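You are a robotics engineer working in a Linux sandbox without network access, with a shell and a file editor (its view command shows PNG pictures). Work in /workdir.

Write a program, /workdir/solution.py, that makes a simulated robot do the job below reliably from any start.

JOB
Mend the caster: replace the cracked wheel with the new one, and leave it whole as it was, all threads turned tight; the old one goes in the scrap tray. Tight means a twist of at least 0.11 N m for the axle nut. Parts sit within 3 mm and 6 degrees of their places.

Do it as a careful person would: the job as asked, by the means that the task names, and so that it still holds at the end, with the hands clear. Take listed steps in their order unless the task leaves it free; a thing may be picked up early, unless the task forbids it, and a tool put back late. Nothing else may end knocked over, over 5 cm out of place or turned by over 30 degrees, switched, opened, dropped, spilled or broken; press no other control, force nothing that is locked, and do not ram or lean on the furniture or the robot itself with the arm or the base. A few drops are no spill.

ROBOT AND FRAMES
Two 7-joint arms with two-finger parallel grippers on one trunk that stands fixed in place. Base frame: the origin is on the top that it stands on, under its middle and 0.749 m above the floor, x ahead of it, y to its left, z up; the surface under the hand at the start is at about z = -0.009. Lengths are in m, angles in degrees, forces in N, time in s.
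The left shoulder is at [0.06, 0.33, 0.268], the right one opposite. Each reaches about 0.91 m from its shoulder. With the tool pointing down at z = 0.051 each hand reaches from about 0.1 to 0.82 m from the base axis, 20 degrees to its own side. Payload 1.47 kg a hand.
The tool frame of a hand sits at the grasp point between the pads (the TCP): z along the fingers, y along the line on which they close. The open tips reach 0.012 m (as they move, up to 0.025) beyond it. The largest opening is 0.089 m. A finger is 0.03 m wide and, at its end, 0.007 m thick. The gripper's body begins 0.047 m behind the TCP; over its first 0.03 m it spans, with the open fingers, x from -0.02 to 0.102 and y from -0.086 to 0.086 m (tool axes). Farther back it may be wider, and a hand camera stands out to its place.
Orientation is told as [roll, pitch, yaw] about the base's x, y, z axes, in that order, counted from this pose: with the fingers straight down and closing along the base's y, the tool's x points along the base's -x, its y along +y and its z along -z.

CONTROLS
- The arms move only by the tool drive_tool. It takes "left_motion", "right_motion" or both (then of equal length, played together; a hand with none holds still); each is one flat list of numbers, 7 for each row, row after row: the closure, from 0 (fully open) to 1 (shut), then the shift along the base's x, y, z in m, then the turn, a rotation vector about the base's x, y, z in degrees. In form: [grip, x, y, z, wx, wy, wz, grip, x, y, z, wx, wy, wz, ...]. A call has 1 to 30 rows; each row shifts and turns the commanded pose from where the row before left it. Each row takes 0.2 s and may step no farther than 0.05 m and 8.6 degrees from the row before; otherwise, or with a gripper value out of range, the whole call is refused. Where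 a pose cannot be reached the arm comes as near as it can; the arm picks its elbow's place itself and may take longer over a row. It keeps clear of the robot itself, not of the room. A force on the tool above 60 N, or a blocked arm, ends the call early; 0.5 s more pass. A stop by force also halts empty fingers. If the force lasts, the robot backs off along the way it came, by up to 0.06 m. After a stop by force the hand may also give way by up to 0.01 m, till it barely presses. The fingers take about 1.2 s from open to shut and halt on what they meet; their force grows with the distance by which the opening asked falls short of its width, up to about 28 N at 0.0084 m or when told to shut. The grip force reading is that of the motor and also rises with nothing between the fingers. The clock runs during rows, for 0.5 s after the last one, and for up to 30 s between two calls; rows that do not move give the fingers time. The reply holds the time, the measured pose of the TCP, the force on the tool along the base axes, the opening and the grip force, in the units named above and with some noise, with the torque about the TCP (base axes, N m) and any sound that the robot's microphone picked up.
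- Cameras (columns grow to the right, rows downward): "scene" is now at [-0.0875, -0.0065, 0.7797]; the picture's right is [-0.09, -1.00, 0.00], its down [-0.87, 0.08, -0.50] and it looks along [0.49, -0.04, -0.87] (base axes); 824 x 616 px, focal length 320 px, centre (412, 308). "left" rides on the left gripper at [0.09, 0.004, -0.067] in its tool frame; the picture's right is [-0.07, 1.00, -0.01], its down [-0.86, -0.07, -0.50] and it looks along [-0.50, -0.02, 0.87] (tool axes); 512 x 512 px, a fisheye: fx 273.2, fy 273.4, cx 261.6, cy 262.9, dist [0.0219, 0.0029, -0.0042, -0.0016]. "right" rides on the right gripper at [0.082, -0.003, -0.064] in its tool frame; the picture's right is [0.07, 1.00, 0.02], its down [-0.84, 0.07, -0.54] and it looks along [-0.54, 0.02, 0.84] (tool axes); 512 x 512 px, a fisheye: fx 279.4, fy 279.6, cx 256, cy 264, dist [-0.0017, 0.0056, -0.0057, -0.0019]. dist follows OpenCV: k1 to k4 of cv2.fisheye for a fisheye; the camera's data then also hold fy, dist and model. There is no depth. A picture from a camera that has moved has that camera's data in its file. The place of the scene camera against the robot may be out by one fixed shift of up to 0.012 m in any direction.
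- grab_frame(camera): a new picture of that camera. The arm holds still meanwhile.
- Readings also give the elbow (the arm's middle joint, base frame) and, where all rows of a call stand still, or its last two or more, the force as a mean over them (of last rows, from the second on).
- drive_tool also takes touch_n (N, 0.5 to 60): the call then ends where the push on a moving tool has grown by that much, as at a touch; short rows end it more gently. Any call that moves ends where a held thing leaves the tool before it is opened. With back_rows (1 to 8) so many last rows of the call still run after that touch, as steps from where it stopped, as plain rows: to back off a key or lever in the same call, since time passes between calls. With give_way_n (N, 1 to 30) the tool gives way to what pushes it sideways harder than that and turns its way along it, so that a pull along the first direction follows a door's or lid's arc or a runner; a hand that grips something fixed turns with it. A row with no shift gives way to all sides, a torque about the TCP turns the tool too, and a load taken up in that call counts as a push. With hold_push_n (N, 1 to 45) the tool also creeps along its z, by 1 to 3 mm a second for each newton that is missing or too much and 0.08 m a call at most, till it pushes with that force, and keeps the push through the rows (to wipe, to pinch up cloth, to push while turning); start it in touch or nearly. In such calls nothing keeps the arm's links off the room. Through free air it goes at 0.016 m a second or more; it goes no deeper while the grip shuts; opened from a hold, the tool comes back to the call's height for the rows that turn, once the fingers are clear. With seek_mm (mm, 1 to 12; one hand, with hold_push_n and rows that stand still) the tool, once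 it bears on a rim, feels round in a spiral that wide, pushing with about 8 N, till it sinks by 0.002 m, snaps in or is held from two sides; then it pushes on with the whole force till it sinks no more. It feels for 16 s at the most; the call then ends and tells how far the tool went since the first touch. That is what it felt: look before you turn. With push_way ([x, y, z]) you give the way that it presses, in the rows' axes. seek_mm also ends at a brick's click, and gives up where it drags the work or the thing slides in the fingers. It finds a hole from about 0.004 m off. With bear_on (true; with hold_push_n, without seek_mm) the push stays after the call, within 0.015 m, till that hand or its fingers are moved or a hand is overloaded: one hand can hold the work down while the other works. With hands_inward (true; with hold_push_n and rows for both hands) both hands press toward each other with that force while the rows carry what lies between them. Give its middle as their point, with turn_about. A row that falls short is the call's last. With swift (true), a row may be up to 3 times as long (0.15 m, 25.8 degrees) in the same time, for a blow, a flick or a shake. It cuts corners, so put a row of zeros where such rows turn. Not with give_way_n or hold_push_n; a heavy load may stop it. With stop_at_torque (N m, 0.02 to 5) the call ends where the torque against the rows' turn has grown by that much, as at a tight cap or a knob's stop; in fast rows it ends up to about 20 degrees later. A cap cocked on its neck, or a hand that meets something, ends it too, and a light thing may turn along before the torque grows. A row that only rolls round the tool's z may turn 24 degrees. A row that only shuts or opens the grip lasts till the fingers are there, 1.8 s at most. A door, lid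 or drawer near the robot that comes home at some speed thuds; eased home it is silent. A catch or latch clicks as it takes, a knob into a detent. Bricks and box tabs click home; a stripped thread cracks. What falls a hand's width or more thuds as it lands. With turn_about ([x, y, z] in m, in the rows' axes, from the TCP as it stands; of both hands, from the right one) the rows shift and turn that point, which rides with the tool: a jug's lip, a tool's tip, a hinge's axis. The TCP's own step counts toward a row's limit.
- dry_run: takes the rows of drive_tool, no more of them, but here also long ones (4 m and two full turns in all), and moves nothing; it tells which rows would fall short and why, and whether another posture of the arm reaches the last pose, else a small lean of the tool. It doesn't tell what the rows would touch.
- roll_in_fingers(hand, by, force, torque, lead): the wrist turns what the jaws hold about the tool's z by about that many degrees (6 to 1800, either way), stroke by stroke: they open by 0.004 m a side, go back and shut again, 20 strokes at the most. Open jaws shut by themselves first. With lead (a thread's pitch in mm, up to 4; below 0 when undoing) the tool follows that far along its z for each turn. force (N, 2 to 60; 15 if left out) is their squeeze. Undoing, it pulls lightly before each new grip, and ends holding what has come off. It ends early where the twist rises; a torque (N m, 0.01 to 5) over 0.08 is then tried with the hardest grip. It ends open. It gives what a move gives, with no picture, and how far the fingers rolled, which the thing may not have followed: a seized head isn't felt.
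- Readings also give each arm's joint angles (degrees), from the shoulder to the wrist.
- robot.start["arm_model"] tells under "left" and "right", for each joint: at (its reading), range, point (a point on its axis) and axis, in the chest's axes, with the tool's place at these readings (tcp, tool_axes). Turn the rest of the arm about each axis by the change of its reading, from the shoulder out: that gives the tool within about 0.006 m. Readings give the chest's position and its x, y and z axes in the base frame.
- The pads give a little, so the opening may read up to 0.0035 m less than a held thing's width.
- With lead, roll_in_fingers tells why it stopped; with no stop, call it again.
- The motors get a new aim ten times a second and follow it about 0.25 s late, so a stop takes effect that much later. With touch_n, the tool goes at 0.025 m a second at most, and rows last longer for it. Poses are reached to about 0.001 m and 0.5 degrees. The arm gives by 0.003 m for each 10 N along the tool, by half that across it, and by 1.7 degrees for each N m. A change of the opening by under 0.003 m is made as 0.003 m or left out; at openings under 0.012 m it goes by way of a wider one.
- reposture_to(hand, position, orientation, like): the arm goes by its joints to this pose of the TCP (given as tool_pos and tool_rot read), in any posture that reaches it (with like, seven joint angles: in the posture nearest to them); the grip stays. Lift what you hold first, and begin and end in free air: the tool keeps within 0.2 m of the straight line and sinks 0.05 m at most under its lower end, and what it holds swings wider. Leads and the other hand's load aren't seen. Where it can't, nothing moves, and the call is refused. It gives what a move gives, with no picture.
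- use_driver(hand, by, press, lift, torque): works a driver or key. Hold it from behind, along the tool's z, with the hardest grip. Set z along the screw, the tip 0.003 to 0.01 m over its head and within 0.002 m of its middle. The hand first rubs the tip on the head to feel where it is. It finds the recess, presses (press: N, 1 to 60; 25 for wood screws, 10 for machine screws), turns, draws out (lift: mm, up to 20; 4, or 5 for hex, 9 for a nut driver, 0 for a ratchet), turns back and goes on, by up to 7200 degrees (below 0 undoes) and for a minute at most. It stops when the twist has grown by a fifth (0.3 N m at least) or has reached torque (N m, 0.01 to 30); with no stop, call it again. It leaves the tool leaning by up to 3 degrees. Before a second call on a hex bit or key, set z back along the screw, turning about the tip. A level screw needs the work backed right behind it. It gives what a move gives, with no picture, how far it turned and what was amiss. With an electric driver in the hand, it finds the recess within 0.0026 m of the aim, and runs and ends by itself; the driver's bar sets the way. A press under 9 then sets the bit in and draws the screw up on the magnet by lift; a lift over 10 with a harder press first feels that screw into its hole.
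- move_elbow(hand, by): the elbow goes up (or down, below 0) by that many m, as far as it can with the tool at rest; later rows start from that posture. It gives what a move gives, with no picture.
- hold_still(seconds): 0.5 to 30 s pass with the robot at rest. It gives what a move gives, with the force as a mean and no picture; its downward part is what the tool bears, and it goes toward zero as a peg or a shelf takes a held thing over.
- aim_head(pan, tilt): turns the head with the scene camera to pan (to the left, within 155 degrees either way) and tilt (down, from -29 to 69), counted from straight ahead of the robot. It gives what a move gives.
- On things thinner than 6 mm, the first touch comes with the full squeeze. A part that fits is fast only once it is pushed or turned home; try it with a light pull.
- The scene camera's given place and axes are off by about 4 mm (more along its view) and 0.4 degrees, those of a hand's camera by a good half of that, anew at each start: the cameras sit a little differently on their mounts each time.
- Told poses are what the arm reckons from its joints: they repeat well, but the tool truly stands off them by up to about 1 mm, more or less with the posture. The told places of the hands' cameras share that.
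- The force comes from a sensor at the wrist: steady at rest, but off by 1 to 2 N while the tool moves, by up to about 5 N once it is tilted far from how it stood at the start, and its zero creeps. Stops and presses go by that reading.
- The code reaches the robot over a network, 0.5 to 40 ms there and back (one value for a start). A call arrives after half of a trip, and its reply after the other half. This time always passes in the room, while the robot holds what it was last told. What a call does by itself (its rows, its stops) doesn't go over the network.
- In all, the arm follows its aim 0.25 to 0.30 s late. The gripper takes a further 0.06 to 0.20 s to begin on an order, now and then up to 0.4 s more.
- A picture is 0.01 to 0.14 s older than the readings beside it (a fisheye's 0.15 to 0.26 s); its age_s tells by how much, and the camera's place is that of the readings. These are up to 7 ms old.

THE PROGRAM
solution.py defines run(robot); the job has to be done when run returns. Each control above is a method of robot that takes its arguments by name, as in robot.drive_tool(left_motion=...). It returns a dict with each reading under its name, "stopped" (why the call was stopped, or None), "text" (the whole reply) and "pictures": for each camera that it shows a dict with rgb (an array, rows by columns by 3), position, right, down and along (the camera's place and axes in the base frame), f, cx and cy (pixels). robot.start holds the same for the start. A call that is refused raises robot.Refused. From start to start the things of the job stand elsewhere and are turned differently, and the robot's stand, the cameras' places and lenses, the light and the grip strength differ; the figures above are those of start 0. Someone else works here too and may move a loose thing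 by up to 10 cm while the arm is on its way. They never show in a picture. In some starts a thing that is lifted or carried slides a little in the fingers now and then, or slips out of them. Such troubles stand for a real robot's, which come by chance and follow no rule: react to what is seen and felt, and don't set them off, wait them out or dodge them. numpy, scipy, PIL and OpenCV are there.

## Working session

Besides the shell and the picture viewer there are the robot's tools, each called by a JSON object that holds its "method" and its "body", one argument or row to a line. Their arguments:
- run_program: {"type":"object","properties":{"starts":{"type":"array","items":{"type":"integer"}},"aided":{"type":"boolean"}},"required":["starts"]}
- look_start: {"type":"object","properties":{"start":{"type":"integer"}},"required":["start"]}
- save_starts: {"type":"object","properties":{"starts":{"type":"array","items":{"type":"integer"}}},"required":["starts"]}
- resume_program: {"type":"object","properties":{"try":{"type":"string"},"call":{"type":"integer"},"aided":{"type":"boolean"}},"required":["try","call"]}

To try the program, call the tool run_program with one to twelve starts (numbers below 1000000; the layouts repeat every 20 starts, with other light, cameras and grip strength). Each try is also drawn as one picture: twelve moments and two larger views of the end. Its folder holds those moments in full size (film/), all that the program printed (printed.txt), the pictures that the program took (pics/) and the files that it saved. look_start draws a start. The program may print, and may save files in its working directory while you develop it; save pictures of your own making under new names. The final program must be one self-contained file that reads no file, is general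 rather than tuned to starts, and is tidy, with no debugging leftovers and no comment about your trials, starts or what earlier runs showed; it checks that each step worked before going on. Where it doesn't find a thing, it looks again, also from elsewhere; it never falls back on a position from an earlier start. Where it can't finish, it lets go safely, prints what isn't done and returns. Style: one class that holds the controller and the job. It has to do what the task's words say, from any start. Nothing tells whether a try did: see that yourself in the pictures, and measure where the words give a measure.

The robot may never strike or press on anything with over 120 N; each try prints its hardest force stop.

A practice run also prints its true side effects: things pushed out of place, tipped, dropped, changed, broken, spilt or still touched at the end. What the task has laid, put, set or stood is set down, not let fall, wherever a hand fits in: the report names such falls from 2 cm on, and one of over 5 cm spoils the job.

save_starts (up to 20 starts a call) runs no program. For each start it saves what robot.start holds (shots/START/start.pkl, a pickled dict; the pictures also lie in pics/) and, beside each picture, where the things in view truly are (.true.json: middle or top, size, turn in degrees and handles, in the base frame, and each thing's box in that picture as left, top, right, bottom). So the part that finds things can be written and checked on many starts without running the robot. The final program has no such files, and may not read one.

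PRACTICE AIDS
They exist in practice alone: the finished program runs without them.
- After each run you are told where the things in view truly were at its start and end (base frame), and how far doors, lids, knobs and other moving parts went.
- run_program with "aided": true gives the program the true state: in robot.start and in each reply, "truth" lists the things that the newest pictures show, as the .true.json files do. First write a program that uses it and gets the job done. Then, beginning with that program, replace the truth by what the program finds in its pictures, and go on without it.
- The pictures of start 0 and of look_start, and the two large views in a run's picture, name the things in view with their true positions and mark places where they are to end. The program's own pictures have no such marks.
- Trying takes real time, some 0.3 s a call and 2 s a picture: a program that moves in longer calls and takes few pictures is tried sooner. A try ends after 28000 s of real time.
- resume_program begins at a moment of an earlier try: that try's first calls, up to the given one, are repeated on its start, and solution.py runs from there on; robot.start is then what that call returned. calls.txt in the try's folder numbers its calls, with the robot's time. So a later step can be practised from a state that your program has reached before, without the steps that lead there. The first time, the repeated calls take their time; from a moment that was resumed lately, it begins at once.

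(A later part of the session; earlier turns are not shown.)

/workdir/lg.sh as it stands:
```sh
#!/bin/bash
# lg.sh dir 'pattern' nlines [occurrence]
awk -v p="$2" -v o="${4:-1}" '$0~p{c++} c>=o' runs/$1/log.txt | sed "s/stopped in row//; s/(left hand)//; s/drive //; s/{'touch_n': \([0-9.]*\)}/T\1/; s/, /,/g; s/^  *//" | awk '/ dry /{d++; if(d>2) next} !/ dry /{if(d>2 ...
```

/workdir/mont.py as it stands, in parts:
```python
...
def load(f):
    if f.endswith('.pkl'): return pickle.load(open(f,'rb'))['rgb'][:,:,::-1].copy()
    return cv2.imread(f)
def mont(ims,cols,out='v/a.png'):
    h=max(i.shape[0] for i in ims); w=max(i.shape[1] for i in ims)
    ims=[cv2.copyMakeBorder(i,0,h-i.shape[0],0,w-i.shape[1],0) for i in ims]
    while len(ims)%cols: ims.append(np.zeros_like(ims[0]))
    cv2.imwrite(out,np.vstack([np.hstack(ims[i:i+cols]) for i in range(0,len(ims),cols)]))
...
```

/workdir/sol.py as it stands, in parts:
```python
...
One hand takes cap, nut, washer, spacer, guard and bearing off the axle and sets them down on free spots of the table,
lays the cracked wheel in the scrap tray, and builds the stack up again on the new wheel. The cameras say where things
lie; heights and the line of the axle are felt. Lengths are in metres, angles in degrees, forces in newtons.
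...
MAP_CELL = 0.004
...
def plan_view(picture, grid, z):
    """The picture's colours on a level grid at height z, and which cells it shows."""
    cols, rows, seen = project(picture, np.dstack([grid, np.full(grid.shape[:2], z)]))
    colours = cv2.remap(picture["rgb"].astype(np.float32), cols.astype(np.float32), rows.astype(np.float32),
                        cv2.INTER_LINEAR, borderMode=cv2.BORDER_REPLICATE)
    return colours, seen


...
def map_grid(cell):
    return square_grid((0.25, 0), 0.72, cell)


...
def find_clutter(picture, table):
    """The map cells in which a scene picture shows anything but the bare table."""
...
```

```bash
cd /workdir && W=220 ./lg.sh 017_start49 '> take_off .spacer' 45; ls runs/017_start49/pics | tail -60 | tr '\n' ' '
```

```text
> take_off (spacer)
#94  t 324.2 [0.4544,0.24,0.1715] [-0.3,0.1,83.6] F [0.2,-0.1,0.1] M [0.02,0.03,0.01] g 0.0424  
#96  t 327.7 [0.2233,-0.0547,0.1716] [-0.2,0.1,112.8] F [0.1,-0.1,0.2] M [0.02,0.02,0.01] g 0.0344  
> grip (spacer,[0.2222,-0.0545],0.0826)
#97  t 328.6 [0.2231,-0.0549,0.1274] [-0.2,0.0,112.8] F [0.2,-0.1,0.4] M [0.01,0.04,0.02] g 0.0344  
#98 T3 t 331.4 [0.2231,-0.0546,0.1085] [-0.2,0.1,112.8] F [0.4,-0.1,0.3] M [0.02,0.05,0.01] g 0.0344  
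#99  t 332.7 [0.2222,-0.0546,0.1084] [-0.2,0.1,112.8] F [0.2,-0.1,0.2] M [0.02,0.03,0.01] g 0.018  
< grip True
#100  t 334.4 [0.2224,-0.0551,0.1244] [-0.2,0.1,112.8] F [0.1,-0.1,-0.2] M [0.02,0.02,0.01] g 0.018  
#101  t 336.2 [0.2222,-0.0548,0.1715] [-0.2,0.1,112.8] F [0.1,0.0,0.0] M [0.01,0.01,0.01] g 0.018  
> park (spacer)
> free_spot (spacer)
#102 pic 14 scene
< free_spot [0.41,0.3]
> set_down ([0.41,0.3],-0.0006)
#104  t 340.3 [0.4092,0.3007,0.1711] [-0.1,0.1,112.8] F [0.0,-0.2,0.2] M [0.03,0.01,0.01] g 0.0  17 : the held thing left the tool ['heard: thud']
#105 hold_  t 341.8 [0.4092,0.3007,0.1711] [-0.2,0.1,112.8] F [-0.1,-0.1,0.2] M [0.02,-0.01,0.02] g 0.0  
#106  t 343.2 [0.4092,0.3007,0.1711] [-0.2,0.1,112.8] F [0.0,0.0,0.1] M [0.01,0.0,0.01] g 0.034  
PRINT Trying again to take off the spacer: the spacer slipped out of the fingers.
> recover (spacer)
> take_off (spacer)
> pick_up (spacer)
#108  t 343.9 [0.4092,0.3007,0.1711] [-0.2,0.1,112.8] F [0.0,0.0,0.3] M [0.01,0.0,0.01] g 0.034  
> close_look (spacer)
#109  t 345.1 [0.4092,0.3011,0.0719] [-0.1,0.0,112.8] F [0.1,-0.1,0.1] M [0.02,0.02,0.01] g 0.034  
#110 hold_  t 346.1 [0.4093,0.3009,0.0721] [-0.2,0.1,112.8] F [0.1,-0.1,0.0] M [0.02,0.02,0.02] g 0.034  
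#111 pic 15 left
T axle spacer [0.444,0.339,0.007] yaw -95.0 tilt 90 [-0.005,0.02]
> match (pic,spacer,[0.4092,0.3008],0.0300,0.0004)
< match ([0.4288,0.3216],0.0642)
< close_look (None,112.8000)
> search (spacer)
#112  t 347.6 [0.409,0.3009,0.1717] [-0.2,0.1,112.8] F [0.2,-0.2,-0.1] M [0.04,0.03,0.01] g 0.034  
#114  t 349.2 [0.4091,0.3009,0.1715] [-0.2,0.0,112.8] F [0.4,-0.3,-0.1] M [0.06,0.06,0.01] g 0.0884  
#115 hold_  t 350.2 [0.4091,0.3009,0.1715] [-0.2,0.0,112.8] F [0.4,0.0,0.0] M [0.01,0.07,0.01] g 0.0884  
#116 pic 16 left
> match (pic,spacer,[0.4208,0.273],0.1500,0.0008)
< match ([0.4448,0.3418],0.4630)
#118  t 354.4 [0.5886,0.3004,0.1715] [0.0,-0.1,-7.4] F [0.0,-0.2,0.1] M [0.04,0.0,0.01] g 0.0884  
#119 hold_  t 355.4 [0.5883,0.3005,0.1712] [0.0,-0.1,-7.3] F [-0.1,-0.1,0.1] M [0.03,-0.01,0.01] g 0.0884  
#120 pic 17 left
> match (pic,spacer,[0.5594,0.3046],0.1500,0.0008)
< match ([0.4394,0.3398],0.5504)
#122  t 362.0 [0.5282,0.4054,0.1718] [-0.1,0.1,-127.2] F [0.1,-0.3,0.1] M [0.06,0.02,0.01] g 0.0884  
#123  t 365.5 [0.4983,0.4577,0.1718] [-0.2,0.0,-7.2] F [0.3,-0.3,0.0] M [0.05,0.05,0.0] g 0.0884  
175_left.json 175_left.png 179_left.json 179_left.png 183_left.json 183_left.png 187_left.json 187_left.png 191_left.json 191_left.png 196_left.json 196_left.png 201_left.json 201_left.png 206_left.json 206_left.png 210_left.json 210_left.png 214_left.json 214_left.png 218_left.json 218_left.png 223_left.json 223_left.png 227_left.json 227_left.png 231_left.json 231_left.png 236_left.json 236_left.png 241_left.json 241_left.png 245_left.json 245_left.png 250_left.json 250_left.png 254_left.json 254_left.png 258_left.json 258_left.png 262_left.json 262_left.png 266_left.json 266_left.png 271_left.json 271_left.png 277_left.json 277_left.png 281_left.json 281_left.png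 285_left.json 285_left.png 289_left.json 289_left.png 293_left.json 293_left.png 297_left.json 297_left.png 301_left.json 301_left.png 
```

```bash
cd /workdir && W=220 ./lg.sh 017_start23 '> free_spot .guard' 22; ls runs/017_start23/pics | grep 'scene.png' | tr '\n' ' '; ls runs/017_start49/pics | grep png | head -24 | tr '\n' ' '; cat mont.py; cat runs/017_start23/pics/$(ls runs/017_start23/pics | grep scene.json | head -1)
```

```text
> free_spot (guard)
#121 pic 17 scene
T wheel bearing [0.188,-0.118,0.061] yaw -95.0 tilt 0 [0.053,0.068]
T thread guard [0.187,-0.118,0.145] yaw -95.0 tilt 0 [0.139,0.151]
< free_spot [0.33,-0.02]
> set_down ([0.33,-0.02],-0.0092)
#123  t 358.7 [0.33,-0.0201,0.163] [0.0,-0.1,106.4] F [0.4,0.0,-0.4] M [0.03,0.06,0.02] g 0.0533  
#124 pic 18 left
T thread guard [0.33,-0.02,0.145] yaw -95.0 tilt 0 [0.139,0.15]
HELD guard dx -0.1 dy -0.0 dz 0.1 tilt 0
#125  t 359.9 [0.3296,-0.0202,0.0646] [-0.1,-0.1,106.4] F [0.7,0.1,0.1] M [0.02,0.11,0.01] g 0.0533  
#126 T3 t 362.3 [0.3298,-0.0202,0.0229] [0.0,-0.1,106.4] F [0.4,0.4,-0.2] M [-0.03,0.07,0.02] g 0.0533  
#127 T2.5 t 365.1 [0.3301,-0.0204,0.0144] [-0.1,-0.1,106.4] F [0.4,0.0,-0.2] M [0.01,0.03,0.02] g 0.0533  11 : TOUCH 
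#128  t 366.3 [0.3301,-0.0204,0.0143] [-0.1,-0.1,106.4] F [0.2,-0.1,-0.4] M [0.06,0.04,0.02] g 0.0692  
> close_look (guard)
#129  t 367.3 [0.3296,-0.0198,0.0849] [-0.1,0.0,106.4] F [0.2,-0.1,-0.2] M [0.06,0.03,0.01] g 0.0692  
#130 hold_  t 368.3 [0.3297,-0.0201,0.0846] [-0.1,-0.1,106.4] F [0.2,-0.2,0.0] M [0.06,0.03,0.01] g 0.0692  
#131 pic 19 left
T thread guard [0.33,-0.021,-0.004] yaw -95.0 tilt 0 [-0.01,0.002]
> match (pic,guard,[0.3298,-0.02],0.0300,0.0004)
< match ([0.3302,-0.0204],0.8615)
< close_look ([0.3302,-0.0204],106.4000)
000_scene.png 009_scene.png 012_scene.png 051_scene.png 079_scene.png 099_scene.png 119_scene.png 139_scene.png 159_scene.png 179_scene.png 000_left.png 000_right.png 000_scene.png 009_scene.png 012_scene.png 023_left.png 028_left.png 051_scene.png 054_left.png 063_left.png 079_scene.png 082_left.png 089_left.png 099_scene.png 102_left.png 109_left.png 119_scene.png 128_left.png 133_left.png 138_left.png 143_left.png 148_left.png 152_left.png 156_left.png import sys,pickle,cv2,numpy as np,glob
def load(f):
    if f.endswith('.pkl'): return pickle.load(open(f,'rb'))['rgb'][:,:,::-1].copy()
    return cv2.imread(f)
def mont(ims,cols,out='v/a.png'):
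    h=max(i.shape[0] for i in ims); w=max(i.shape[1] for i in ims)
    ims=[cv2.copyMakeBorder(i,0,h-i.shape[0],0,w-i.shape[1],0) for i in ims]
    while len(ims)%cols: ims.append(np.zeros_like(ims[0]))
    cv2.imwrite(out,np.vstack([np.hstack(ims[i:i+cols]) for i in range(0,len(ims),cols)]))
if __name__=='__main__':
    cols=int(sys.argv[1]); sc=float(sys.argv[2])
    ims=[]
    for f in sys.argv[3:]:
        im=load(f)
        if im.shape[0]==512: im=im[::-1,::-1]
        im=cv2.resize(im,None,fx=sc,fy=sc,interpolation=cv2.INTER_CUBIC if sc>1 else cv2.INTER_AREA)
        cv2.putText(im,f.split('/')[-1][:-4],(5,18),0,0.6,(0,255,0),1); ims.append(im)
    mont(ims,cols)
{"position": [-0.0997, 0.0072, 0.7698], "right": [0.1196, -0.9928, 0.0], "down": [-0.9254, -0.1115, -0.3624], "along": [0.3598, 0.0433, -0.932], "f": 394.5, "cx": 412.0, "cy": 308.0, "age_s": 0.034}
```

```bash
cd /workdir && cat > pl.py <<'EOF'
import json,cv2,numpy as np
def lp(f):
    d=json.load(open(f[:-4]+'.json')); d['rgb']=cv2.imread(f)[:,:,::-1].copy(); d['position']=np.array(d['position']); return d
EOF
cat > t1.py <<'EOF'
from sol import *; from pl import lp; from mont import mont
ims=[]
for f in ['runs/017_start23/pics/012_scene.png','runs/017_start23/pics/139_scene.png']:
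    p=lp(f); c=find_clutter(p,-.009); col,seen=plan_view(p,map_grid(MAP_CELL),-.009)
    a=col[:,:,::-1].astype(np.uint8); b=a.copy(); b[c]=b[c]//2+np.array([0,0,127],np.uint8)
    ims+=[cv2.resize(x[::-1,::-1][60:300,40:320],None,fx=2,fy=2) for x in (a,b)]
mont(ims,2)
EOF
python3 t1.py; python3 mont.py 3 0.8 runs/017_start49/pics/{128,133,138}_left.png; cp v/a.png v/b.png; python3 t1.py
```

```text
(no output)
```

View /workdir/v/a.png

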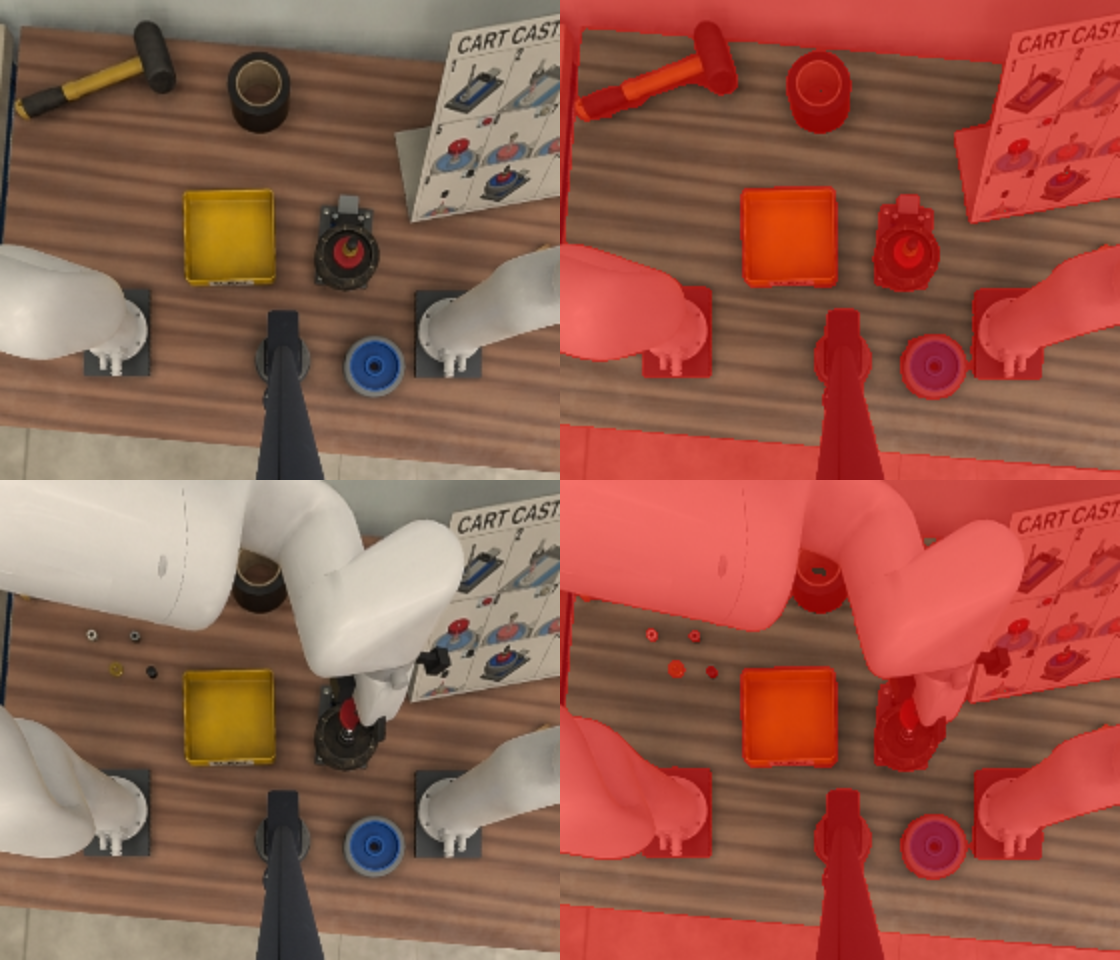

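View /workdir/v/b.png

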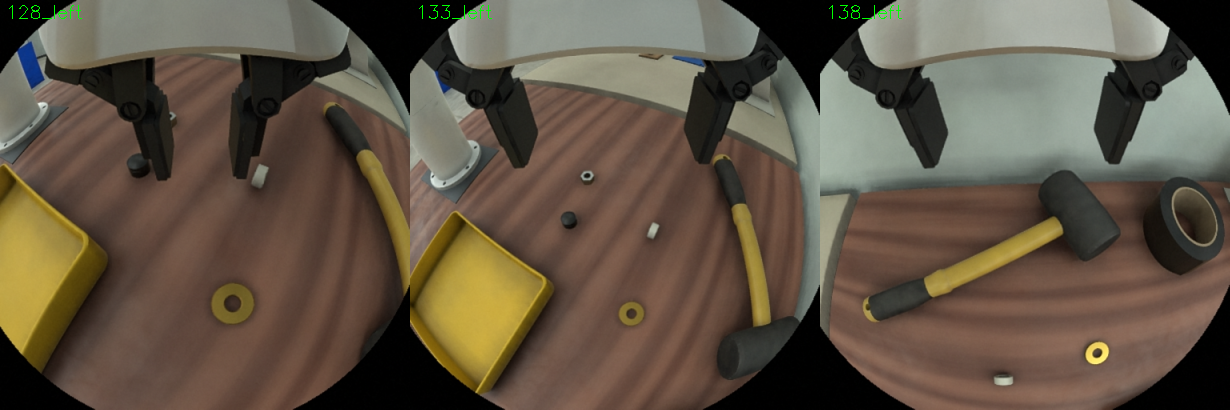

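```bash
cd /workdir && ls runs | tr '\n' ' '; echo; for d in runs/*; do [ -f $d/log.txt ] && grep -H -B3 "left the tool" $d/log.txt | grep -v "T \|pic" | cut -c1-210; done
```

```text
002_start0 003_start0 004_start0 005_start0 006_start0 007_start0 008_start0 008_start1 008_start2 008_start3 008_start4 008_start5 008_start6 008_start7 008_start8 008_start9 009_start0 009_start1 009_start10 009_start11 009_start12 009_start13 009_start14 009_start15 009_start17 009_start18 009_start19 009_start3 010_start0 010_start15 010_start3 011_start2 012_start1 012_start4 013_start1 014_start1 015_start1 016_start22 016_start23 016_start25 016_start26 016_start27 016_start28 016_start31 016_start33 016_start35 016_start37 016_start38 016_start39 017_start22 017_start23 017_start28 017_start33 017_start35 017_start37 017_start47 017_start49 017_start50 017_start52 017_start54 017_start56 
runs/012_start1/log.txt-    #250 drive {'hold_push_n': 30} t 551.4 [0.3121, -0.0181, 0.1102] [-0.8, 0.5, 126.5] F [-5.7, 9.2, 30.4] M [0.26, 0.29, 0.01] g 0.0175  
runs/012_start1/log.txt-> feel_height (0.0799,0.0040)
runs/012_start1/log.txt-    #251 drive  t 552.2 [0.3121, -0.018, 0.1102] [-0.7, 0.6, 126.5] F [-7.2, 10.9, 35.2] M [0.36, 0.42, 0.01] g 0.0175  
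runs/012_start1/log.txt:    #252 drive {'touch_n': 2.5} t 553.0 [0.311, -0.0194, 0.111] [-1.5, 0.4, 126.6] F [-0.1, 0.1, 0.8] M [-0.05, 0.05, 0.03] g 0.0168 stopped in row 2 (left hand): the held thing left the
runs/012_start1/log.txt-    #253 hold_  t 554.5 [0.3109, -0.0195, 0.111] [-1.6, 0.5, 126.5] F [0.6, 0.1, 0.7] M [0.0, 0.04, 0.02] g 0.0168  
--
runs/012_start1/log.txt-< feel_height 0.0867
runs/012_start1/log.txt-    #262 drive {'hold_push_n': 30} t 564.9 [0.3099, -0.0161, 0.1103] [-0.5, 0.4, 126.8] F [-4.5, 10.5, 30.7] M [0.21, 0.06, 0.1] g 0.0171  
runs/012_start1/log.txt-> feel_height (0.0799,0.0040)
runs/012_start1/log.txt:    #263 drive  t 565.9 [0.3093, -0.0167, 0.1109] [-0.7, 0.1, 126.6] F [-0.9, 0.9, 3.3] M [0.03, 0.01, 0.03] g 0.0168 stopped in row 1 (left hand): the held thing left the tool 
runs/012_start1/log.txt-    #264 hold_  t 567.4 [0.3093, -0.017, 0.1109] [-0.6, 0.2, 126.6] F [-0.6, 0.3, 2.8] M [-0.01, 0.02, 0.02] g 0.0168  
--
runs/012_start1/log.txt-< feel_height 0.0863
runs/012_start1/log.txt-    #276 drive {'hold_push_n': 45} t 582.9 [0.3148, -0.0232, 0.1103] [-1.7, 0.7, 126.7] F [-11.4, 12.0, 46.2] M [0.98, 0.06, 0.26] g 0.0161  
runs/012_start1/log.txt-> feel_height (0.0799,0.0040)
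runs/012_start1/log.txt:    #277 drive  t 584.5 [0.314, -0.0232, 0.111] [-1.1, 0.2, 126.6] F [-3.9, 1.1, 5.2] M [0.02, 0.18, 0.04] g 0.0136 stopped in row 1 (left hand): the held thing left the tool 
runs/012_start1/log.txt-    #278 hold_  t 586.0 [0.314, -0.0231, 0.111] [-1.1, 0.4, 126.6] F [-3.8, 0.8, 5.1] M [0.05, 0.16, 0.05] g 0.0136  
--
runs/012_start1/log.txt-< feel_height 0.0865
runs/012_start1/log.txt-    #339 drive {'hold_push_n': 30} t 683.1 [0.309, -0.0162, 0.109] [-0.4, 0.4, 125.2] F [-2.4, 8.0, 25.8] M [0.07, 0.11, -0.04] g 0.0273  
runs/012_start1/log.txt-> feel_height (0.0799,0.0040)
runs/012_start1/log.txt:    #340 drive  t 684.5 [0.3088, -0.0166, 0.1113] [-1.1, 0.5, 125.1] F [0.1, 0.8, 2.9] M [0.04, 0.01, 0.02] g 0.0168 stopped in row 1 (left hand): the held thing left the tool 
runs/012_start1/log.txt-    #341 hold_  t 686.0 [0.3088, -0.0165, 0.1113] [-1.0, 0.5, 125.1] F [0.6, -0.5, 1.6] M [-0.01, 0.01, 0.01] g 0.0168  
runs/012_start4/log.txt-    #152 drive  t 419.9 [0.2873, -0.1295, 0.082] [0.1, 0.1, 117.7] F [-0.8, 0.1, 0.7] M [-0.01, -0.08, -0.02] g 0.0366  
runs/012_start4/log.txt-< grip True
runs/012_start4/log.txt-    #153 drive  t 421.7 [0.2871, -0.129, 0.0988] [0.1, 0.1, 117.7] F [-0.6, 0.2, -2.1] M [-0.03, -0.08, -0.02] g 0.0366  
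runs/012_start4/log.txt:    #154 drive  t 423.1 [0.2861, -0.129, 0.1304] [0.2, 0.0, 117.6] F [-1.0, 0.2, -0.3] M [-0.07, -0.07, -0.06] g 0.0089 stopped in row 5 (left hand): the held thing left the tool 
runs/016_start26/log.txt-    #181 drive {'touch_n': 3} t 395.5 [0.3167, -0.2394, 0.0462] [0.0, -0.1, 125.0] F [0.4, -0.1, 0.2] M [0.02, 0.05, -0.01] g 0.0547  
runs/016_start26/log.txt-    #182 drive  t 397.4 [0.3172, -0.2395, 0.0463] [0.0, 0.0, 125.1] F [1.5, -0.7, 0.3] M [-0.1, 0.11, 0.05] g 0.0394  
runs/016_start26/log.txt-< grip True
runs/016_start26/log.txt:    #183 drive  t 398.6 [0.3158, -0.239, 0.1266] [0.0, 0.0, 125.0] F [0.5, -0.2, -0.2] M [0.03, 0.07, -0.02] g 0.016 stopped in row 4 (left hand): the held thing left the tool 
runs/016_start39/log.txt-    #219 drive {'touch_n': 3} t 490.9 [0.2735, 0.1489, 0.039] [0.3, -0.1, 139.3] F [0.6, -0.3, 0.3] M [0.05, 0.09, 0.01] g 0.0532  
runs/016_start39/log.txt-    #220 drive  t 492.2 [0.2737, 0.1487, 0.0393] [0.3, -0.1, 139.4] F [1.1, -0.6, 0.3] M [0.01, 0.11, 0.04] g 0.0381  
runs/016_start39/log.txt-< grip True
runs/016_start39/log.txt:    #221 drive  t 493.6 [0.2731, 0.1488, 0.1363] [0.3, 0.0, 139.4] F [0.6, 0.0, -0.3] M [0.0, 0.1, -0.01] g 0.0 stopped in row 5 (left hand): the held thing left the tool 
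runs/017_start35/log.txt-    #181 drive {'touch_n': 3} t 401.1 [0.2133, -0.3502, 0.0404] [0.0, 0.1, -175.7] F [0.1, 0.2, -0.5] M [-0.02, 0.01, 0.0] g 0.054  
runs/017_start35/log.txt-    #182 drive  t 402.2 [0.2133, -0.3502, 0.0404] [0.0, 0.1, -175.7] F [0.4, 1.0, 1.2] M [0.22, 0.1, -0.03] g 0.0392  
runs/017_start35/log.txt-< grip True
runs/017_start35/log.txt:    #183 drive  t 403.8 [0.2124, -0.3498, 0.1533] [-0.1, 0.1, -175.7] F [0.2, 0.1, -0.8] M [0.0, 0.04, -0.01] g 0.0 stopped in row 6 (left hand): the held thing left the tool 
runs/017_start49/log.txt-< free_spot [0.41, 0.3]
runs/017_start49/log.txt-> set_down ([0.41, 0.3],-0.0006)
runs/017_start49/log.txt:    #104 drive  t 340.3 [0.4092, 0.3007, 0.1711] [-0.1, 0.1, 112.8] F [0.0, -0.2, 0.2] M [0.03, 0.01, 0.01] g 0.0 stopped in row 17 (left hand): the held thing left the tool ['heard: th
runs/017_start50/log.txt-    #136 drive {'touch_n': 3} t 373.4 [0.2787, -0.0262, 0.0858] [-0.1, 0.0, 122.2] F [-0.5, 0.1, -0.1] M [-0.01, -0.08, 0.01] g 0.0424  
runs/017_start50/log.txt-    #137 drive  t 374.8 [0.2787, -0.0264, 0.0859] [-0.1, 0.0, 122.2] F [-0.5, 0.0, -0.2] M [0.02, -0.06, 0.0] g 0.0248  
runs/017_start50/log.txt-< grip True
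runs/017_start50/log.txt:    #138 drive  t 376.2 [0.2782, -0.0263, 0.0974] [-0.1, 0.0, 122.2] F [-0.1, -2.9, -0.2] M [-0.02, -0.15, 0.0] g 0.0092 stopped in row 6 (left hand): the held thing left the tool 
--
runs/017_start50/log.txt-HELD washer dx 0.4 dy -0.7 dz -1.3 tilt 0
runs/017_start50/log.txt:    #332 drive {'touch_n': 4} t 653.7 [0.2789, -0.0268, 0.1478] [0.0, -0.1, 122.3] F [0.0, -0.3, -0.3] M [0.04, -0.01, 0.01] g 0.0 stopped in row 4 (left hand): the held thing left the 
```

```bash
cd /workdir && W=220 ./lg.sh 017_start50 '> fit .washer' 42; W=220 ./lg.sh 017_start50 '> take_off .bearing' 32
```

```text
> fit (washer)
> pick_up (washer)
#318  t 635.8 [0.2778,-0.0264,0.1632] [0.1,0.0,122.4] F [0.0,-0.4,-0.7] M [0.06,-0.02,0.0] g 0.0132  
#320  t 639.4 [0.497,0.2467,0.1636] [0.1,0.0,121.9] F [-0.1,-0.3,-0.5] M [0.04,-0.02,0.01] g 0.0424  
> close_look (washer)
#321  t 640.6 [0.4974,0.2464,0.0635] [0.2,0.0,122.0] F [0.4,-0.6,-0.5] M [0.09,0.06,0.01] g 0.0424  
#322 hold_  t 641.6 [0.4972,0.2463,0.0639] [0.1,0.0,121.9] F [-0.2,-0.2,-0.2] M [0.04,-0.03,0.01] g 0.0424  
#323 pic 36 left
> match (pic,washer,[0.4979,0.2472],0.0300,0.0004)
< match ([0.4979,0.2476],0.8948)
< close_look ([0.4979,0.2476],121.9000)
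#324  t 642.5 [0.4976,0.2472,0.0332] [0.1,0.0,121.9] F [0.5,-0.3,-0.7] M [0.05,0.08,0.01] g 0.0424  
> grip (washer,[0.4981,0.2476],-0.0089)
#325  t 643.2 [0.4977,0.2472,0.0314] [0.1,0.0,121.9] F [-0.1,-0.3,-0.4] M [0.05,-0.02,0.01] g 0.0424  
#326 T3 t 644.8 [0.4975,0.2471,0.016] [0.1,0.0,121.9] F [0.1,-0.6,-0.3] M [0.09,0.01,0.01] g 0.0424  
#327  t 646.2 [0.4976,0.2471,0.0161] [0.1,0.0,121.9] F [0.2,-0.4,-0.4] M [0.05,0.03,0.01] g 0.0248  
< grip True
#328  t 648.8 [0.4972,0.2474,0.1627] [0.1,0.0,121.9] F [0.0,-0.3,-0.7] M [0.04,0.0,0.01] g 0.0248  
> slip_on (washer)
#330  t 652.6 [0.2783,-0.0272,0.1633] [0.1,0.0,122.3] F [0.0,-0.3,-0.5] M [0.05,0.0,0.0] g 0.0248  
#331 pic 37 left
T axle spacer [0.278,-0.026,0.076] yaw -94.0 tilt 0 [0.071,0.08]
T thick washer [0.279,-0.027,0.139] yaw -94.0 tilt 0 [0.137,0.141]
HELD washer dx 0.4 dy -0.7 dz -1.3 tilt 0
#332 T4 t 653.7 [0.2789,-0.0268,0.1478] [0.0,-0.1,122.3] F [0.0,-0.3,-0.3] M [0.04,-0.01,0.01] g 0.0  4 : the held thing left the tool 
#333 hold_  t 655.3 [0.2789,-0.0268,0.1478] [0.0,0.0,122.3] F [-0.2,-0.2,-0.4] M [0.04,-0.03,0.01] g 0.0  
#334  t 656.9 [0.279,-0.0268,0.1477] [0.0,0.0,122.3] F [-0.1,-0.1,-0.3] M [0.02,-0.02,0.01] g 0.0421  
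PRINT Trying again to fit the washer: the washer slipped out of the fingers.
> recover (washer)
#335  t 657.6 [0.2785,-0.0267,0.1635] [0.1,0.0,122.4] F [0.3,0.0,-0.6] M [0.01,0.04,0.0] g 0.0421  
#337  t 658.5 [0.2787,-0.0267,0.1633] [0.1,0.0,122.4] F [0.2,-0.1,-0.4] M [0.03,0.03,0.0] g 0.0421  
> grip (washer,[0.2781,-0.0265],0.0802)
#338  t 659.5 [0.2777,-0.0265,0.1204] [0.0,-0.1,122.3] F [0.1,-0.3,-0.4] M [0.06,0.01,0.0] g 0.0421  
#339 T3 t 661.2 [0.2778,-0.0267,0.1044] [0.1,-0.1,122.3] F [-0.2,-0.1,-0.3] M [0.01,-0.04,0.01] g 0.0421  
#340  t 662.8 [0.2781,-0.0266,0.1054] [0.1,0.0,122.4] F [1.1,0.6,-0.4] M [0.01,0.01,0.05] g 0.0089  
#341  t 664.2 [0.2781,-0.0266,0.1054] [0.1,0.0,122.4] F [0.0,-0.1,-0.5] M [0.03,-0.01,0.02] g 0.0416  
< grip False
> fit (washer)
> pick_up (washer)
#342  t 665.4 [0.2784,-0.0268,0.1639] [0.1,0.1,122.4] F [0.1,-0.2,-0.4] M [0.05,0.0,0.01] g 0.0416  
#344  t 669.4 [0.2795,-0.0266,0.1631] [0.0,0.0,-13.1] F [0.0,-0.2,-0.5] M [0.04,-0.01,0.01] g 0.0416  
> close_look (washer)
> take_off (bearing)
#132  t 365.8 [0.3543,0.3567,0.1632] [-0.1,0.0,122.2] F [-0.5,-0.1,-0.2] M [0.01,-0.07,0.01] g 0.0683  
#134  t 369.7 [0.2785,-0.0254,0.1636] [-0.1,0.0,122.2] F [-0.6,-0.2,-0.1] M [0.03,-0.09,0.0] g 0.0424  
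> grip (bearing,[0.2781,-0.0265],0.0531)
#135  t 371.4 [0.2778,-0.0266,0.1046] [-0.1,0.0,122.2] F [-0.6,-0.1,0.0] M [0.01,-0.09,0.01] g 0.0424  
#136 T3 t 373.4 [0.2787,-0.0262,0.0858] [-0.1,0.0,122.2] F [-0.5,0.1,-0.1] M [-0.01,-0.08,0.01] g 0.0424  
#137  t 374.8 [0.2787,-0.0264,0.0859] [-0.1,0.0,122.2] F [-0.5,0.0,-0.2] M [0.02,-0.06,0.0] g 0.0248  
< grip True
#138  t 376.2 [0.2782,-0.0263,0.0974] [-0.1,0.0,122.2] F [-0.1,-2.9,-0.2] M [-0.02,-0.15,0.0] g 0.0092  6 : the held thing left the tool 
#139 hold_  t 377.7 [0.2782,-0.0263,0.0974] [-0.1,0.0,122.2] F [-0.7,0.2,-0.1] M [-0.05,-0.05,0.04] g 0.0092  
#140  t 379.1 [0.2782,-0.0263,0.0974] [-0.1,0.0,122.2] F [-0.7,-0.3,-0.1] M [0.05,-0.09,0.01] g 0.0421  
PRINT Trying again to take off the bearing: the bearing slipped out of the fingers.
> recover (bearing)
#141  t 380.3 [0.278,-0.0261,0.163] [-0.1,0.1,122.2] F [-0.6,-0.1,-0.3] M [0.01,-0.1,0.01] g 0.0421  
#143  t 381.1 [0.278,-0.0261,0.163] [-0.1,0.0,122.2] F [-0.6,0.0,-0.3] M [-0.01,-0.11,0.01] g 0.0421  
> grip (bearing,[0.2781,-0.0265],0.0531)
#144  t 382.1 [0.2778,-0.0268,0.1032] [-0.1,-0.1,122.2] F [-0.4,0.1,-0.3] M [-0.02,-0.05,0.01] g 0.0421  
#145 T3 t 383.9 [0.2779,-0.0264,0.0856] [-0.1,0.0,122.2] F [-0.7,-0.1,0.0] M [0.01,-0.11,0.01] g 0.0421  
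#146  t 385.8 [0.2779,-0.0263,0.0855] [-0.1,0.0,122.2] F [-0.6,-0.1,-0.1] M [0.0,-0.09,0.02] g 0.0248  
< grip True
#147  t 387.0 [0.2779,-0.0263,0.0855] [-0.1,0.0,122.2] F [-0.5,-0.1,-0.1] M [0.01,-0.08,0.01] g 0.0424  
> take_off (bearing)
#148  t 388.4 [0.2777,-0.0266,0.1631] [-0.1,0.1,122.2] F [-0.6,-0.3,-0.1] M [0.04,-0.1,0.0] g 0.0424  
#150  t 389.2 [0.2778,-0.0266,0.1632] [-0.1,0.0,122.2] F [-0.6,-0.1,-0.2] M [0.02,-0.09,0.0] g 0.0424  
> grip (bearing,[0.2781,-0.0265],0.0531)
#151  t 390.2 [0.2773,-0.0265,0.1032] [-0.1,-0.1,122.1] F [-0.2,0.2,-0.1] M [-0.03,-0.04,0.0] g 0.0424  
#152 T3 t 392.0 [0.2782,-0.0267,0.0852] [-0.1,0.0,122.2] F [-0.6,-0.1,-0.2] M [0.02,-0.1,0.0] g 0.0424  
#153  t 393.4 [0.2782,-0.0266,0.0852] [-0.1,0.0,122.2] F [-0.6,-0.1,0.0] M [0.01,-0.1,0.0] g 0.0248  
< grip True
#154  t 395.2 [0.278,-0.0263,0.1016] [-0.1,0.0,122.1] F [-0.3,-0.2,-0.9] M [-0.02,-0.11,0.01] g 0.0248  
#155  t 397.4 [0.278,-0.0265,0.1633] [-0.1,0.0,122.2] F [-0.3,-0.4,-0.6] M [0.06,-0.05,0.01] g 0.0248  
> park (bearing)
```

```bash
cd /workdir && for d in runs/016_* runs/017_*; do echo -n "${d#runs/}: "; grep HELD $d/log.txt | sed 's/cracked wheel/old/; s/new wheel/new/' | awk '{m=sqrt($4*$4+$8*$8); printf "%s(%s,%s%s) ", substr($2,1,2),$4,$8,($10>2?",t"$10:"")}'; echo; done
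```

```text
016_start22: ca(0.1,0.5) nu(-0.6,-0.2) wa(-0.1,-0.5) sp(0.2,-0.5) gu(-0.3,0.4) be(0.2,-0.6) ol(-0.4,0.4) 
016_start23: ca(0.6,-0.2) nu(0.6,-0.2) wa(0.1,0.1) sp(-0.3,-0.0) gu(0.6,0.3) be(-0.0,-0.6) ol(0.2,0.6) 
016_start25: ca(0.3,-0.6) nu(-0.3,-1.6) wa(1.1,-1.3) sp(0.6,-0.8) gu(0.3,-0.1) be(1.0,-0.7) ol(1.1,-1.0) ne(-3.4,-7.4) ne(-3.6,-7.5) ne(0.1,-0.7) be(-0.1,-0.3) gu(0.2,-0.4) sp(-0.1,-1.4) wa(0.2,-1.1) nu(-0.4,-0.0) ca(0.8,-0.9) 
016_start26: ca(-0.4,-1.2) nu(0.8,-1.9) wa(-1.0,-1.0) sp(-0.7,-0.9) gu(-0.9,-1.5) be(-1.5,-0.8) ol(-0.8,-0.7) ne(1.1,-1.1) be(-0.7,-1.6) gu(-0.8,-1.7) sp(0.4,1.1) wa(-1.4,-1.0) nu(-1.1,-1.7) ca(-0.6,-1.5) 
016_start27: ca(-0.0,0.9) nu(0.2,2.8) wa(-0.6,-0.7) sp(0.2,-0.1) gu(-0.1,-0.0) be(-0.8,-0.9) ol(-0.4,0.2) 
016_start28: ca(-0.7,-0.3) nu(0.4,0.1) wa(-0.3,-0.5) sp(-0.3,-0.1) gu(0.1,0.3) be(-0.5,-1.1) ol(0.0,-0.4) 
016_start31: ca(0.2,-0.2) nu(0.1,0.5) wa(0.8,-0.5) sp(-1.3,-0.7) gu(-0.0,-0.2) be(0.9,-0.5) ol(-0.3,0.0) ne(-0.1,-1.6) be(-0.1,-0.8) gu(0.3,-0.1) sp(0.2,0.1) wa(-0.1,-1.5) nu(1.1,-0.4) ca(0.3,0.1) 
016_start33: ca(-0.2,0.0) nu(0.5,0.8) wa(0.1,-0.4) sp(-0.1,-0.7) gu(-0.4,0.2) be(-0.2,-0.9) ol(0.3,-0.3) 
016_start35: ca(0.1,0.2) nu(0.6,-0.5) wa(0.1,0.2) sp(-0.8,0.1) gu(0.0,-0.0) be(0.3,-0.5) ol(0.2,-2.4) 
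016_start37: 
016_start38: ca(-0.5,0.2) nu(-0.4,-0.3) wa(-1.0,-0.0) sp(-0.0,-0.3) gu(-1.6,-0.6) be(-0.7,-0.4) ol(-0.2,0.1) ne(-3.9,-6.3) ne(-3.8,-5.2) ne(0.0,0.2) be(-0.1,-0.0) gu(0.0,-0.2) sp(-0.4,-0.0) wa(0.2,-0.0) nu(0.5,0.3) ca(0.5,-0.7) 
016_start39: ca(1.1,-0.5) nu(-0.8,0.5) wa(-0.6,-0.7) sp(-0.6,-0.4) gu(-0.1,0.8) be(-0.5,-0.1) ol(-1.9,-0.6) ne(-0.3,-6.5) ne(-0.6,-6.3) ne(2.0,-0.4) be(0.2,-0.6) gu(0.5,0.3) sp(0.5,-0.3) wa(0.1,-0.2) nu(-0.1,0.4) ca(0.4,-0.3) 
017_start22: ca(-0.5,0.2) nu(0.2,2.6) wa(0.8,0.2) sp(0.3,-0.1) gu(-0.2,-0.2) be(-0.5,-0.6) ol(0.3,0.1) 
017_start23: ca(1.2,0.0) nu(-0.4,-1.1) wa(0.3,-0.6) sp(0.2,0.2) gu(-0.1,0.1) be(0.3,-0.5) ol(0.2,-0.6) ne(0.7,-0.5) be(0.1,-0.8) 
017_start28: ca(-0.5,0.1) nu(-0.8,-0.4) wa(-0.1,-0.3) sp(-0.4,-0.7) gu(0.2,4.9) be(-0.0,-0.7) ol(0.2,-0.3) ne(-1.3,-1.1) be(0.3,-1.0) gu(-0.2,-0.2) sp(0.4,-0.4) wa(-0.6,-0.5) nu(0.8,-1.0) ca(0.0,-0.5) 
017_start33: ca(0.4,-0.7) nu(-0.8,-1.9) wa(0.3,-0.7) sp(0.4,-1.0) gu(0.5,0.1) be(0.4,-1.0) ol(0.1,-0.2) ne(-0.4,-0.9) be(-0.2,-0.7) gu(0.2,-0.3) sp(-0.9,-0.9) wa(-0.0,-1.0) nu(-0.2,-0.3) ca(0.6,-1.1) 
017_start35: ca(0.1,0.3) nu(1.5,-0.3) wa(-1.0,0.6) sp(0.5,0.2) gu(0.2,-0.6) be(-0.7,2.3) ol(-0.6,-0.5) ne(0.8,-0.9) be(-0.2,-0.7) gu(-0.4,-0.7) sp(0.4,-1.0) wa(-0.1,-0.6) nu(0.1,0.3) ca(0.7,-0.6) 
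017_start37: ca(-0.2,-1.3) nu(0.2,-0.1) wa(-0.1,-0.5) sp(0.7,0.0) gu(0.1,0.2) be(0.5,-0.5) ol(-0.0,0.1) ne(1.2,-0.3) be(-0.5,-0.6) gu(0.0,-0.7) sp(-0.0,-0.2) wa(0.2,-0.8) nu(0.2,-0.3) ca(0.9,-0.8) 
017_start47: ca(0.8,-0.9) nu(0.3,-1.1) wa(0.8,-0.3) sp(0.0,-0.4) gu(0.1,-0.6) be(-0.5,-0.9) ol(-0.1,-0.3) ne(0.1,-0.8) be(-1.0,-0.3) gu(-0.7,-0.8) sp(0.2,-0.6) wa(0.7,-0.4) nu(0.1,-0.3) ca(0.4,-0.7) 
017_start49: ca(0.4,-0.1) nu(0.4,3.6) wa(0.0,-0.9) 
017_start50: ca(0.3,-0.4) nu(1.0,-1.1) wa(-0.2,-0.2) sp(-0.3,-0.4) gu(-0.6,-0.8) be(0.2,-0.7) ol(0.3,-0.2) ne(1.4,-0.9) be(0.0,-2.9) gu(0.0,-1.0) sp(-0.1,-0.5) wa(0.4,-1.3) 
017_start52: nu(-1.0,1.0) wa(0.6,-0.3) gu(0.2,-0.1) be(0.9,-0.2) ol(0.2,0.0) 
017_start54: ca(0.1,-0.7) nu(-0.5,0.5) wa(0.4,-0.2) sp(-0.3,-0.9) gu(0.6,-0.2) be(-0.1,-0.8) ol(-0.2,0.3) ne(-0.2,-0.3) be(-0.8,-1.1) gu(0.7,-0.4) sp(0.2,0.1) wa(0.4,-0.6) nu(-0.3,-0.3) ca(0.5,-0.4) 
017_start56: ca(0.6,-0.0) nu(0.4,-0.5) wa(-0.6,0.1) sp(-0.0,-0.2) gu(-0.1,-0.4) be(-0.5,-0.5) ol(0.1,-0.2) ne(0.2,-1.0) be(-1.0,-0.5) gu(-0.1,-0.7) sp(0.0,-0.6) wa(0.0,0.1) nu(0.4,0.3) ca(-0.3,0.1) 
```

```bash
cd /workdir && W=260 ./lg.sh 017_start52 '> slip_on .cap' 22; W=260 ./lg.sh 017_start54 '> slip_on .cap' 22;  W=220 ./lg.sh 017_start47 '> fit .new' 24 | grep -v "^T "
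```

```text
> slip_on (cap)
#324  t 758.1 [0.2875,-0.0312,0.1658] [0.0,0.3,122.1] F [0.3,-0.4,0.4] M [0.07,0.06,-0.02] g 0.0188  
#325 pic 38 left
#326 T4 t 759.7 [0.2875,-0.0317,0.1443] [0.0,0.3,122.1] F [0.2,-0.2,0.4] M [0.05,0.06,-0.01] g 0.0188  
#327 T4 t 761.4 [0.2878,-0.0318,0.1368] [0.0,0.3,122.1] F [0.3,-0.2,0.4] M [0.04,0.06,0.0] g 0.0188  6 : TOUCH 
#328 {'hold_push_n': 5,'seek_mm': 2} t 767.7 [0.2864,-0.0313,0.1303] [-0.8,1.4,122.0] F [0.8,0.2,1.7] M [0.04,0.08,-0.02] g 0.0188  6 : it sank and bears again,or is held from two sides ['the left tool went since the first touch: [-0.0012,0.0005,0.0001]']
#329 T4 t 768.8 [0.2865,-0.0316,0.1303] [-0.8,1.4,122.0] F [0.4,0.0,1.2] M [0.04,0.06,-0.01] g 0.0188  3 : TOUCH 
#330  t 769.9 [0.2865,-0.0316,0.1302] [-0.8,1.4,122.0] F [0.2,-0.2,0.5] M [0.05,0.06,-0.02] g 0.0351  
> is_home (cap)
#331  t 771.1 [0.2862,-0.0316,0.1503] [-0.8,1.4,122.0] F [0.5,-0.2,0.4] M [0.05,0.09,-0.02] g 0.0351  
#332  t 771.8 [0.2873,-0.0315,0.1501] [-0.1,0.0,122.0] F [0.1,-0.2,0.5] M [0.04,0.03,-0.02] g 0.0  
#333  t 772.5 [0.2872,-0.0317,0.1501] [-0.1,0.1,122.0] F [0.1,-0.1,0.4] M [0.02,0.04,-0.02] g 0.0  
> feel_height (0.1142)
#334 T2.5 t 774.9 [0.2876,-0.0317,0.1435] [-0.1,0.0,122.0] F [0.2,0.0,1.0] M [0.04,0.07,-0.02] g 0.0  9 : TOUCH 
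< feel_height 0.1196
#335 {'hold_push_n': 20} t 776.7 [0.2881,-0.0321,0.1431] [-0.2,0.2,122.0] F [-3.6,6.4,19.3] M [0.21,0.19,-0.02] g 0.0  
#336  t 777.8 [0.2879,-0.0319,0.1434] [-0.1,0.1,122.0] F [-0.5,0.9,3.6] M [0.05,0.07,-0.02] g 0.0  
#337 {'hold_push_n': 32} t 779.5 [0.288,-0.0323,0.1426] [-0.3,0.1,121.9] F [-7.2,11.4,31.1] M [0.35,0.28,-0.03] g 0.0  
#338  t 780.7 [0.2877,-0.032,0.1431] [-0.2,0.1,122.0] F [0.0,2.4,6.6] M [0.08,0.05,-0.02] g 0.0  
PRINT Stopped,because 46 is not a number from 1 to 45. Not done: fit the cap.
#340  t 781.4 [0.2873,-0.0314,0.1642] [-0.1,0.2,122.0] F [0.3,-0.2,0.6] M [0.04,0.06,-0.01] g 0.0  
#342  t 785.2 [0.3002,0.0895,0.1634] [0.2,0.0,-117.9] F [0.5,-0.5,0.8] M [0.08,0.08,-0.02] g 0.0  
> slip_on (cap)
#327  t 814.4 [0.3011,-0.0203,0.1633] [0.1,0.1,123.9] F [0.4,0.0,0.0] M [0.0,0.06,-0.01] g 0.0196  
#328 pic 38 left
T axle cap [0.301,-0.021,0.144] yaw -124.0 tilt 0 [0.136,0.152]
HELD cap dx 0.5 dy 0.5 dz -0.4 tilt 0
#329 T4 t 815.8 [0.3016,-0.0204,0.1456] [0.1,0.1,124.0] F [0.3,0.1,-0.1] M [-0.02,0.03,0.0] g 0.0196  
#330  t 816.5 [0.3016,-0.0192,0.1473] [0.1,0.1,123.9] F [0.4,0.2,-0.3] M [-0.03,0.06,-0.01] g 0.0196  
#331  t 817.2 [0.3013,-0.0202,0.1449] [0.1,0.0,123.9] F [0.3,0.3,-0.1] M [-0.06,0.05,-0.01] g 0.0196  
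#332  t 818.0 [0.3022,-0.02,0.1477] [0.1,0.1,123.9] F [0.4,0.1,-0.4] M [-0.03,0.05,-0.01] g 0.0196  
#333  t 818.7 [0.3013,-0.0198,0.1454] [0.1,0.0,123.9] F [0.4,0.0,-0.1] M [-0.01,0.07,-0.01] g 0.0196  
#334  t 819.4 [0.3024,-0.02,0.1476] [0.1,0.1,123.9] F [0.3,0.1,0.0] M [-0.02,0.05,-0.01] g 0.0196  
#335  t 820.2 [0.3013,-0.0188,0.1451] [0.1,0.0,123.9] F [0.5,0.0,-0.1] M [-0.01,0.08,-0.01] g 0.0196  
#336 T4 t 822.5 [0.3016,-0.0191,0.1309] [0.1,0.0,123.9] F [0.5,0.1,0.0] M [-0.02,0.09,-0.01] g 0.0196  9 : TOUCH 
#337  t 823.7 [0.3016,-0.0191,0.1309] [0.1,0.0,123.9] F [0.5,0.1,-0.1] M [-0.02,0.07,0.0] g 0.0352  
> is_home (cap)
#338  t 824.8 [0.3013,-0.0195,0.1506] [0.1,0.1,123.9] F [0.3,0.1,-0.3] M [-0.02,0.04,-0.01] g 0.0352  
#339  t 826.3 [0.3014,-0.0195,0.1507] [0.1,0.0,123.7] F [0.4,0.2,-0.2] M [-0.05,0.06,-0.02] g 0.0  
#340  t 827.1 [0.3014,-0.0195,0.1507] [0.1,0.0,123.7] F [0.3,0.1,-0.2] M [-0.03,0.05,-0.02] g 0.0  
> feel_height (0.1145)
#341 T2.5 t 829.3 [0.3019,-0.0196,0.1437] [0.1,0.0,123.7] F [0.3,0.1,0.5] M [-0.01,0.06,0.0] g 0.0  8 : TOUCH 
< feel_height 0.1198
#342 {'hold_push_n': 20} t 831.0 [0.3021,-0.02,0.1423] [0.0,0.2,123.7] F [-3.5,6.0,18.9] M [0.16,0.18,-0.01] g 0.0  ['heard: snap']
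> fit (new wheel)
> pick_up (new wheel)
#168  t 434.1 [0.3567,0.1268,0.1642] [0.0,0.1,120.3] F [0.2,-0.2,0.4] M [0.02,0.04,-0.01] g 0.0536  
#170  t 437.9 [0.1554,-0.2085,0.1637] [0.1,0.2,-119.4] F [-0.4,-0.5,0.5] M [0.06,-0.04,0.0] g 0.0536  
> close_look (new wheel)
#171  t 438.8 [0.1554,-0.2078,0.1372] [0.1,0.2,-119.5] F [0.2,-0.3,0.8] M [0.03,0.04,0.0] g 0.0536  
#172 hold_  t 439.8 [0.1554,-0.2078,0.1375] [0.1,0.2,-119.5] F [0.1,-0.4,0.8] M [0.06,0.02,0.0] g 0.0536  
#173 pic 25 left
> match (pic,new wheel,[0.156,-0.2078],0.0300,0.0004)
< match ([0.1516,-0.207],0.7482)
< close_look ([0.1516,-0.207],-119.5000)
#174  t 441.2 [0.1513,-0.207,0.0603] [0.1,0.2,-119.5] F [0.2,0.2,0.4] M [-0.05,0.02,0.0] g 0.0536  
> grip (new wheel,[0.1516,-0.207],-0.0082)
#175  t 441.9 [0.1512,-0.2072,0.0567] [0.1,0.2,-119.5] F [-0.1,-0.4,0.3] M [0.06,-0.01,0.0] g 0.0536  
#176 T3 t 443.9 [0.1513,-0.2074,0.0441] [0.1,0.1,-119.5] F [0.2,0.2,2.0] M [0.06,0.03,-0.02] g 0.0536  7 : TOUCH 
< grip False
PRINT Trying again to fit the new wheel: the fingers missed the new wheel.
> recover (new wheel)
> fit (new wheel)
> pick_up (new wheel)
#177  t 445.4 [0.1519,-0.2071,0.1634] [0.1,0.1,-119.5] F [0.3,-0.3,0.3] M [0.05,0.04,0.0] g 0.0536  
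```

```bash
cd /workdir && W=220 ./lg.sh 017_start47 '> fit .new' 22 2; grep "T new wheel" runs/017_start47/log.txt; ls runs/017_start47/pics | grep png | sed -n '26,32p' | tr '\n' ' '; python3 mont.py 2 1.1 $(ls runs/017_start47/pics/*.png | sed -n '29,30p') $(ls runs/017_start50/pics/*.png | sed -n '40,41p')
```

```text
> fit (new wheel)
> pick_up (new wheel)
#177  t 445.4 [0.1519,-0.2071,0.1634] [0.1,0.1,-119.5] F [0.3,-0.3,0.3] M [0.05,0.04,0.0] g 0.0536  
#179  t 446.2 [0.1519,-0.2073,0.1632] [0.1,0.1,-119.5] F [0.0,-0.4,0.5] M [0.05,0.0,0.0] g 0.0536  
> close_look (new wheel)
#180  t 447.0 [0.1515,-0.207,0.1375] [0.1,0.2,-119.5] F [0.1,-0.2,0.4] M [0.03,0.02,0.0] g 0.0536  
#181 hold_  t 448.0 [0.1515,-0.2069,0.1374] [0.1,0.2,-119.5] F [-0.1,-0.3,0.6] M [0.04,-0.01,0.0] g 0.0536  
#182 pic 26 left
T wheel bearing [0.304,-0.087,0.029] yaw -96.0 tilt 0 [0.022,0.037]
T new wheel [0.08,-0.174,0.006] yaw -83.0 tilt 0 [-0.009,0.022]
T wheel bearing [0.509,0.355,-0.001] yaw -96.0 tilt 0 [-0.009,0.006]
> match (pic,new wheel,[0.1516,-0.207],0.0300,0.0004)
< match ([0.0556,-0.303],0.0000)
< close_look (None,-119.5000)
> search (new wheel)
#183  t 449.1 [0.1515,-0.2072,0.1636] [0.1,0.1,-119.5] F [0.0,-0.4,0.4] M [0.05,0.01,0.0] g 0.0536  
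#185  t 450.5 [0.1516,-0.2072,0.1636] [0.2,0.1,-119.5] F [0.0,-0.3,0.3] M [0.05,-0.01,-0.01] g 0.0888  
#186 hold_  t 451.5 [0.1516,-0.2072,0.1635] [0.1,0.1,-119.5] F [0.2,-0.5,0.7] M [0.06,0.03,0.0] g 0.0888  
#187 pic 27 left
T wheel bearing [0.304,-0.087,0.029] yaw -96.0 tilt 0 [0.022,0.037]
T wheel bearing [0.509,0.355,-0.001] yaw -96.0 tilt 0 [-0.009,0.006]
> match (pic,new wheel,[0.1664,-0.1809],0.1500,0.0008)
      T new wheel [0.153, -0.206, 0.006] yaw -85.0 tilt 0 [-0.009, 0.022]
      T new wheel [0.08, -0.174, 0.006] yaw -83.0 tilt 0 [-0.009, 0.022]
      T new wheel [0.305, -0.088, 0.136] yaw 142.0 tilt 0 [0.121, 0.152]
      T new wheel [0.305, -0.088, 0.045] yaw 143.0 tilt 0 [0.03, 0.06]
180_scene.png 183_left.png 193_left.png 203_left.png 208_left.png 213_left.png 221_left.png 
```

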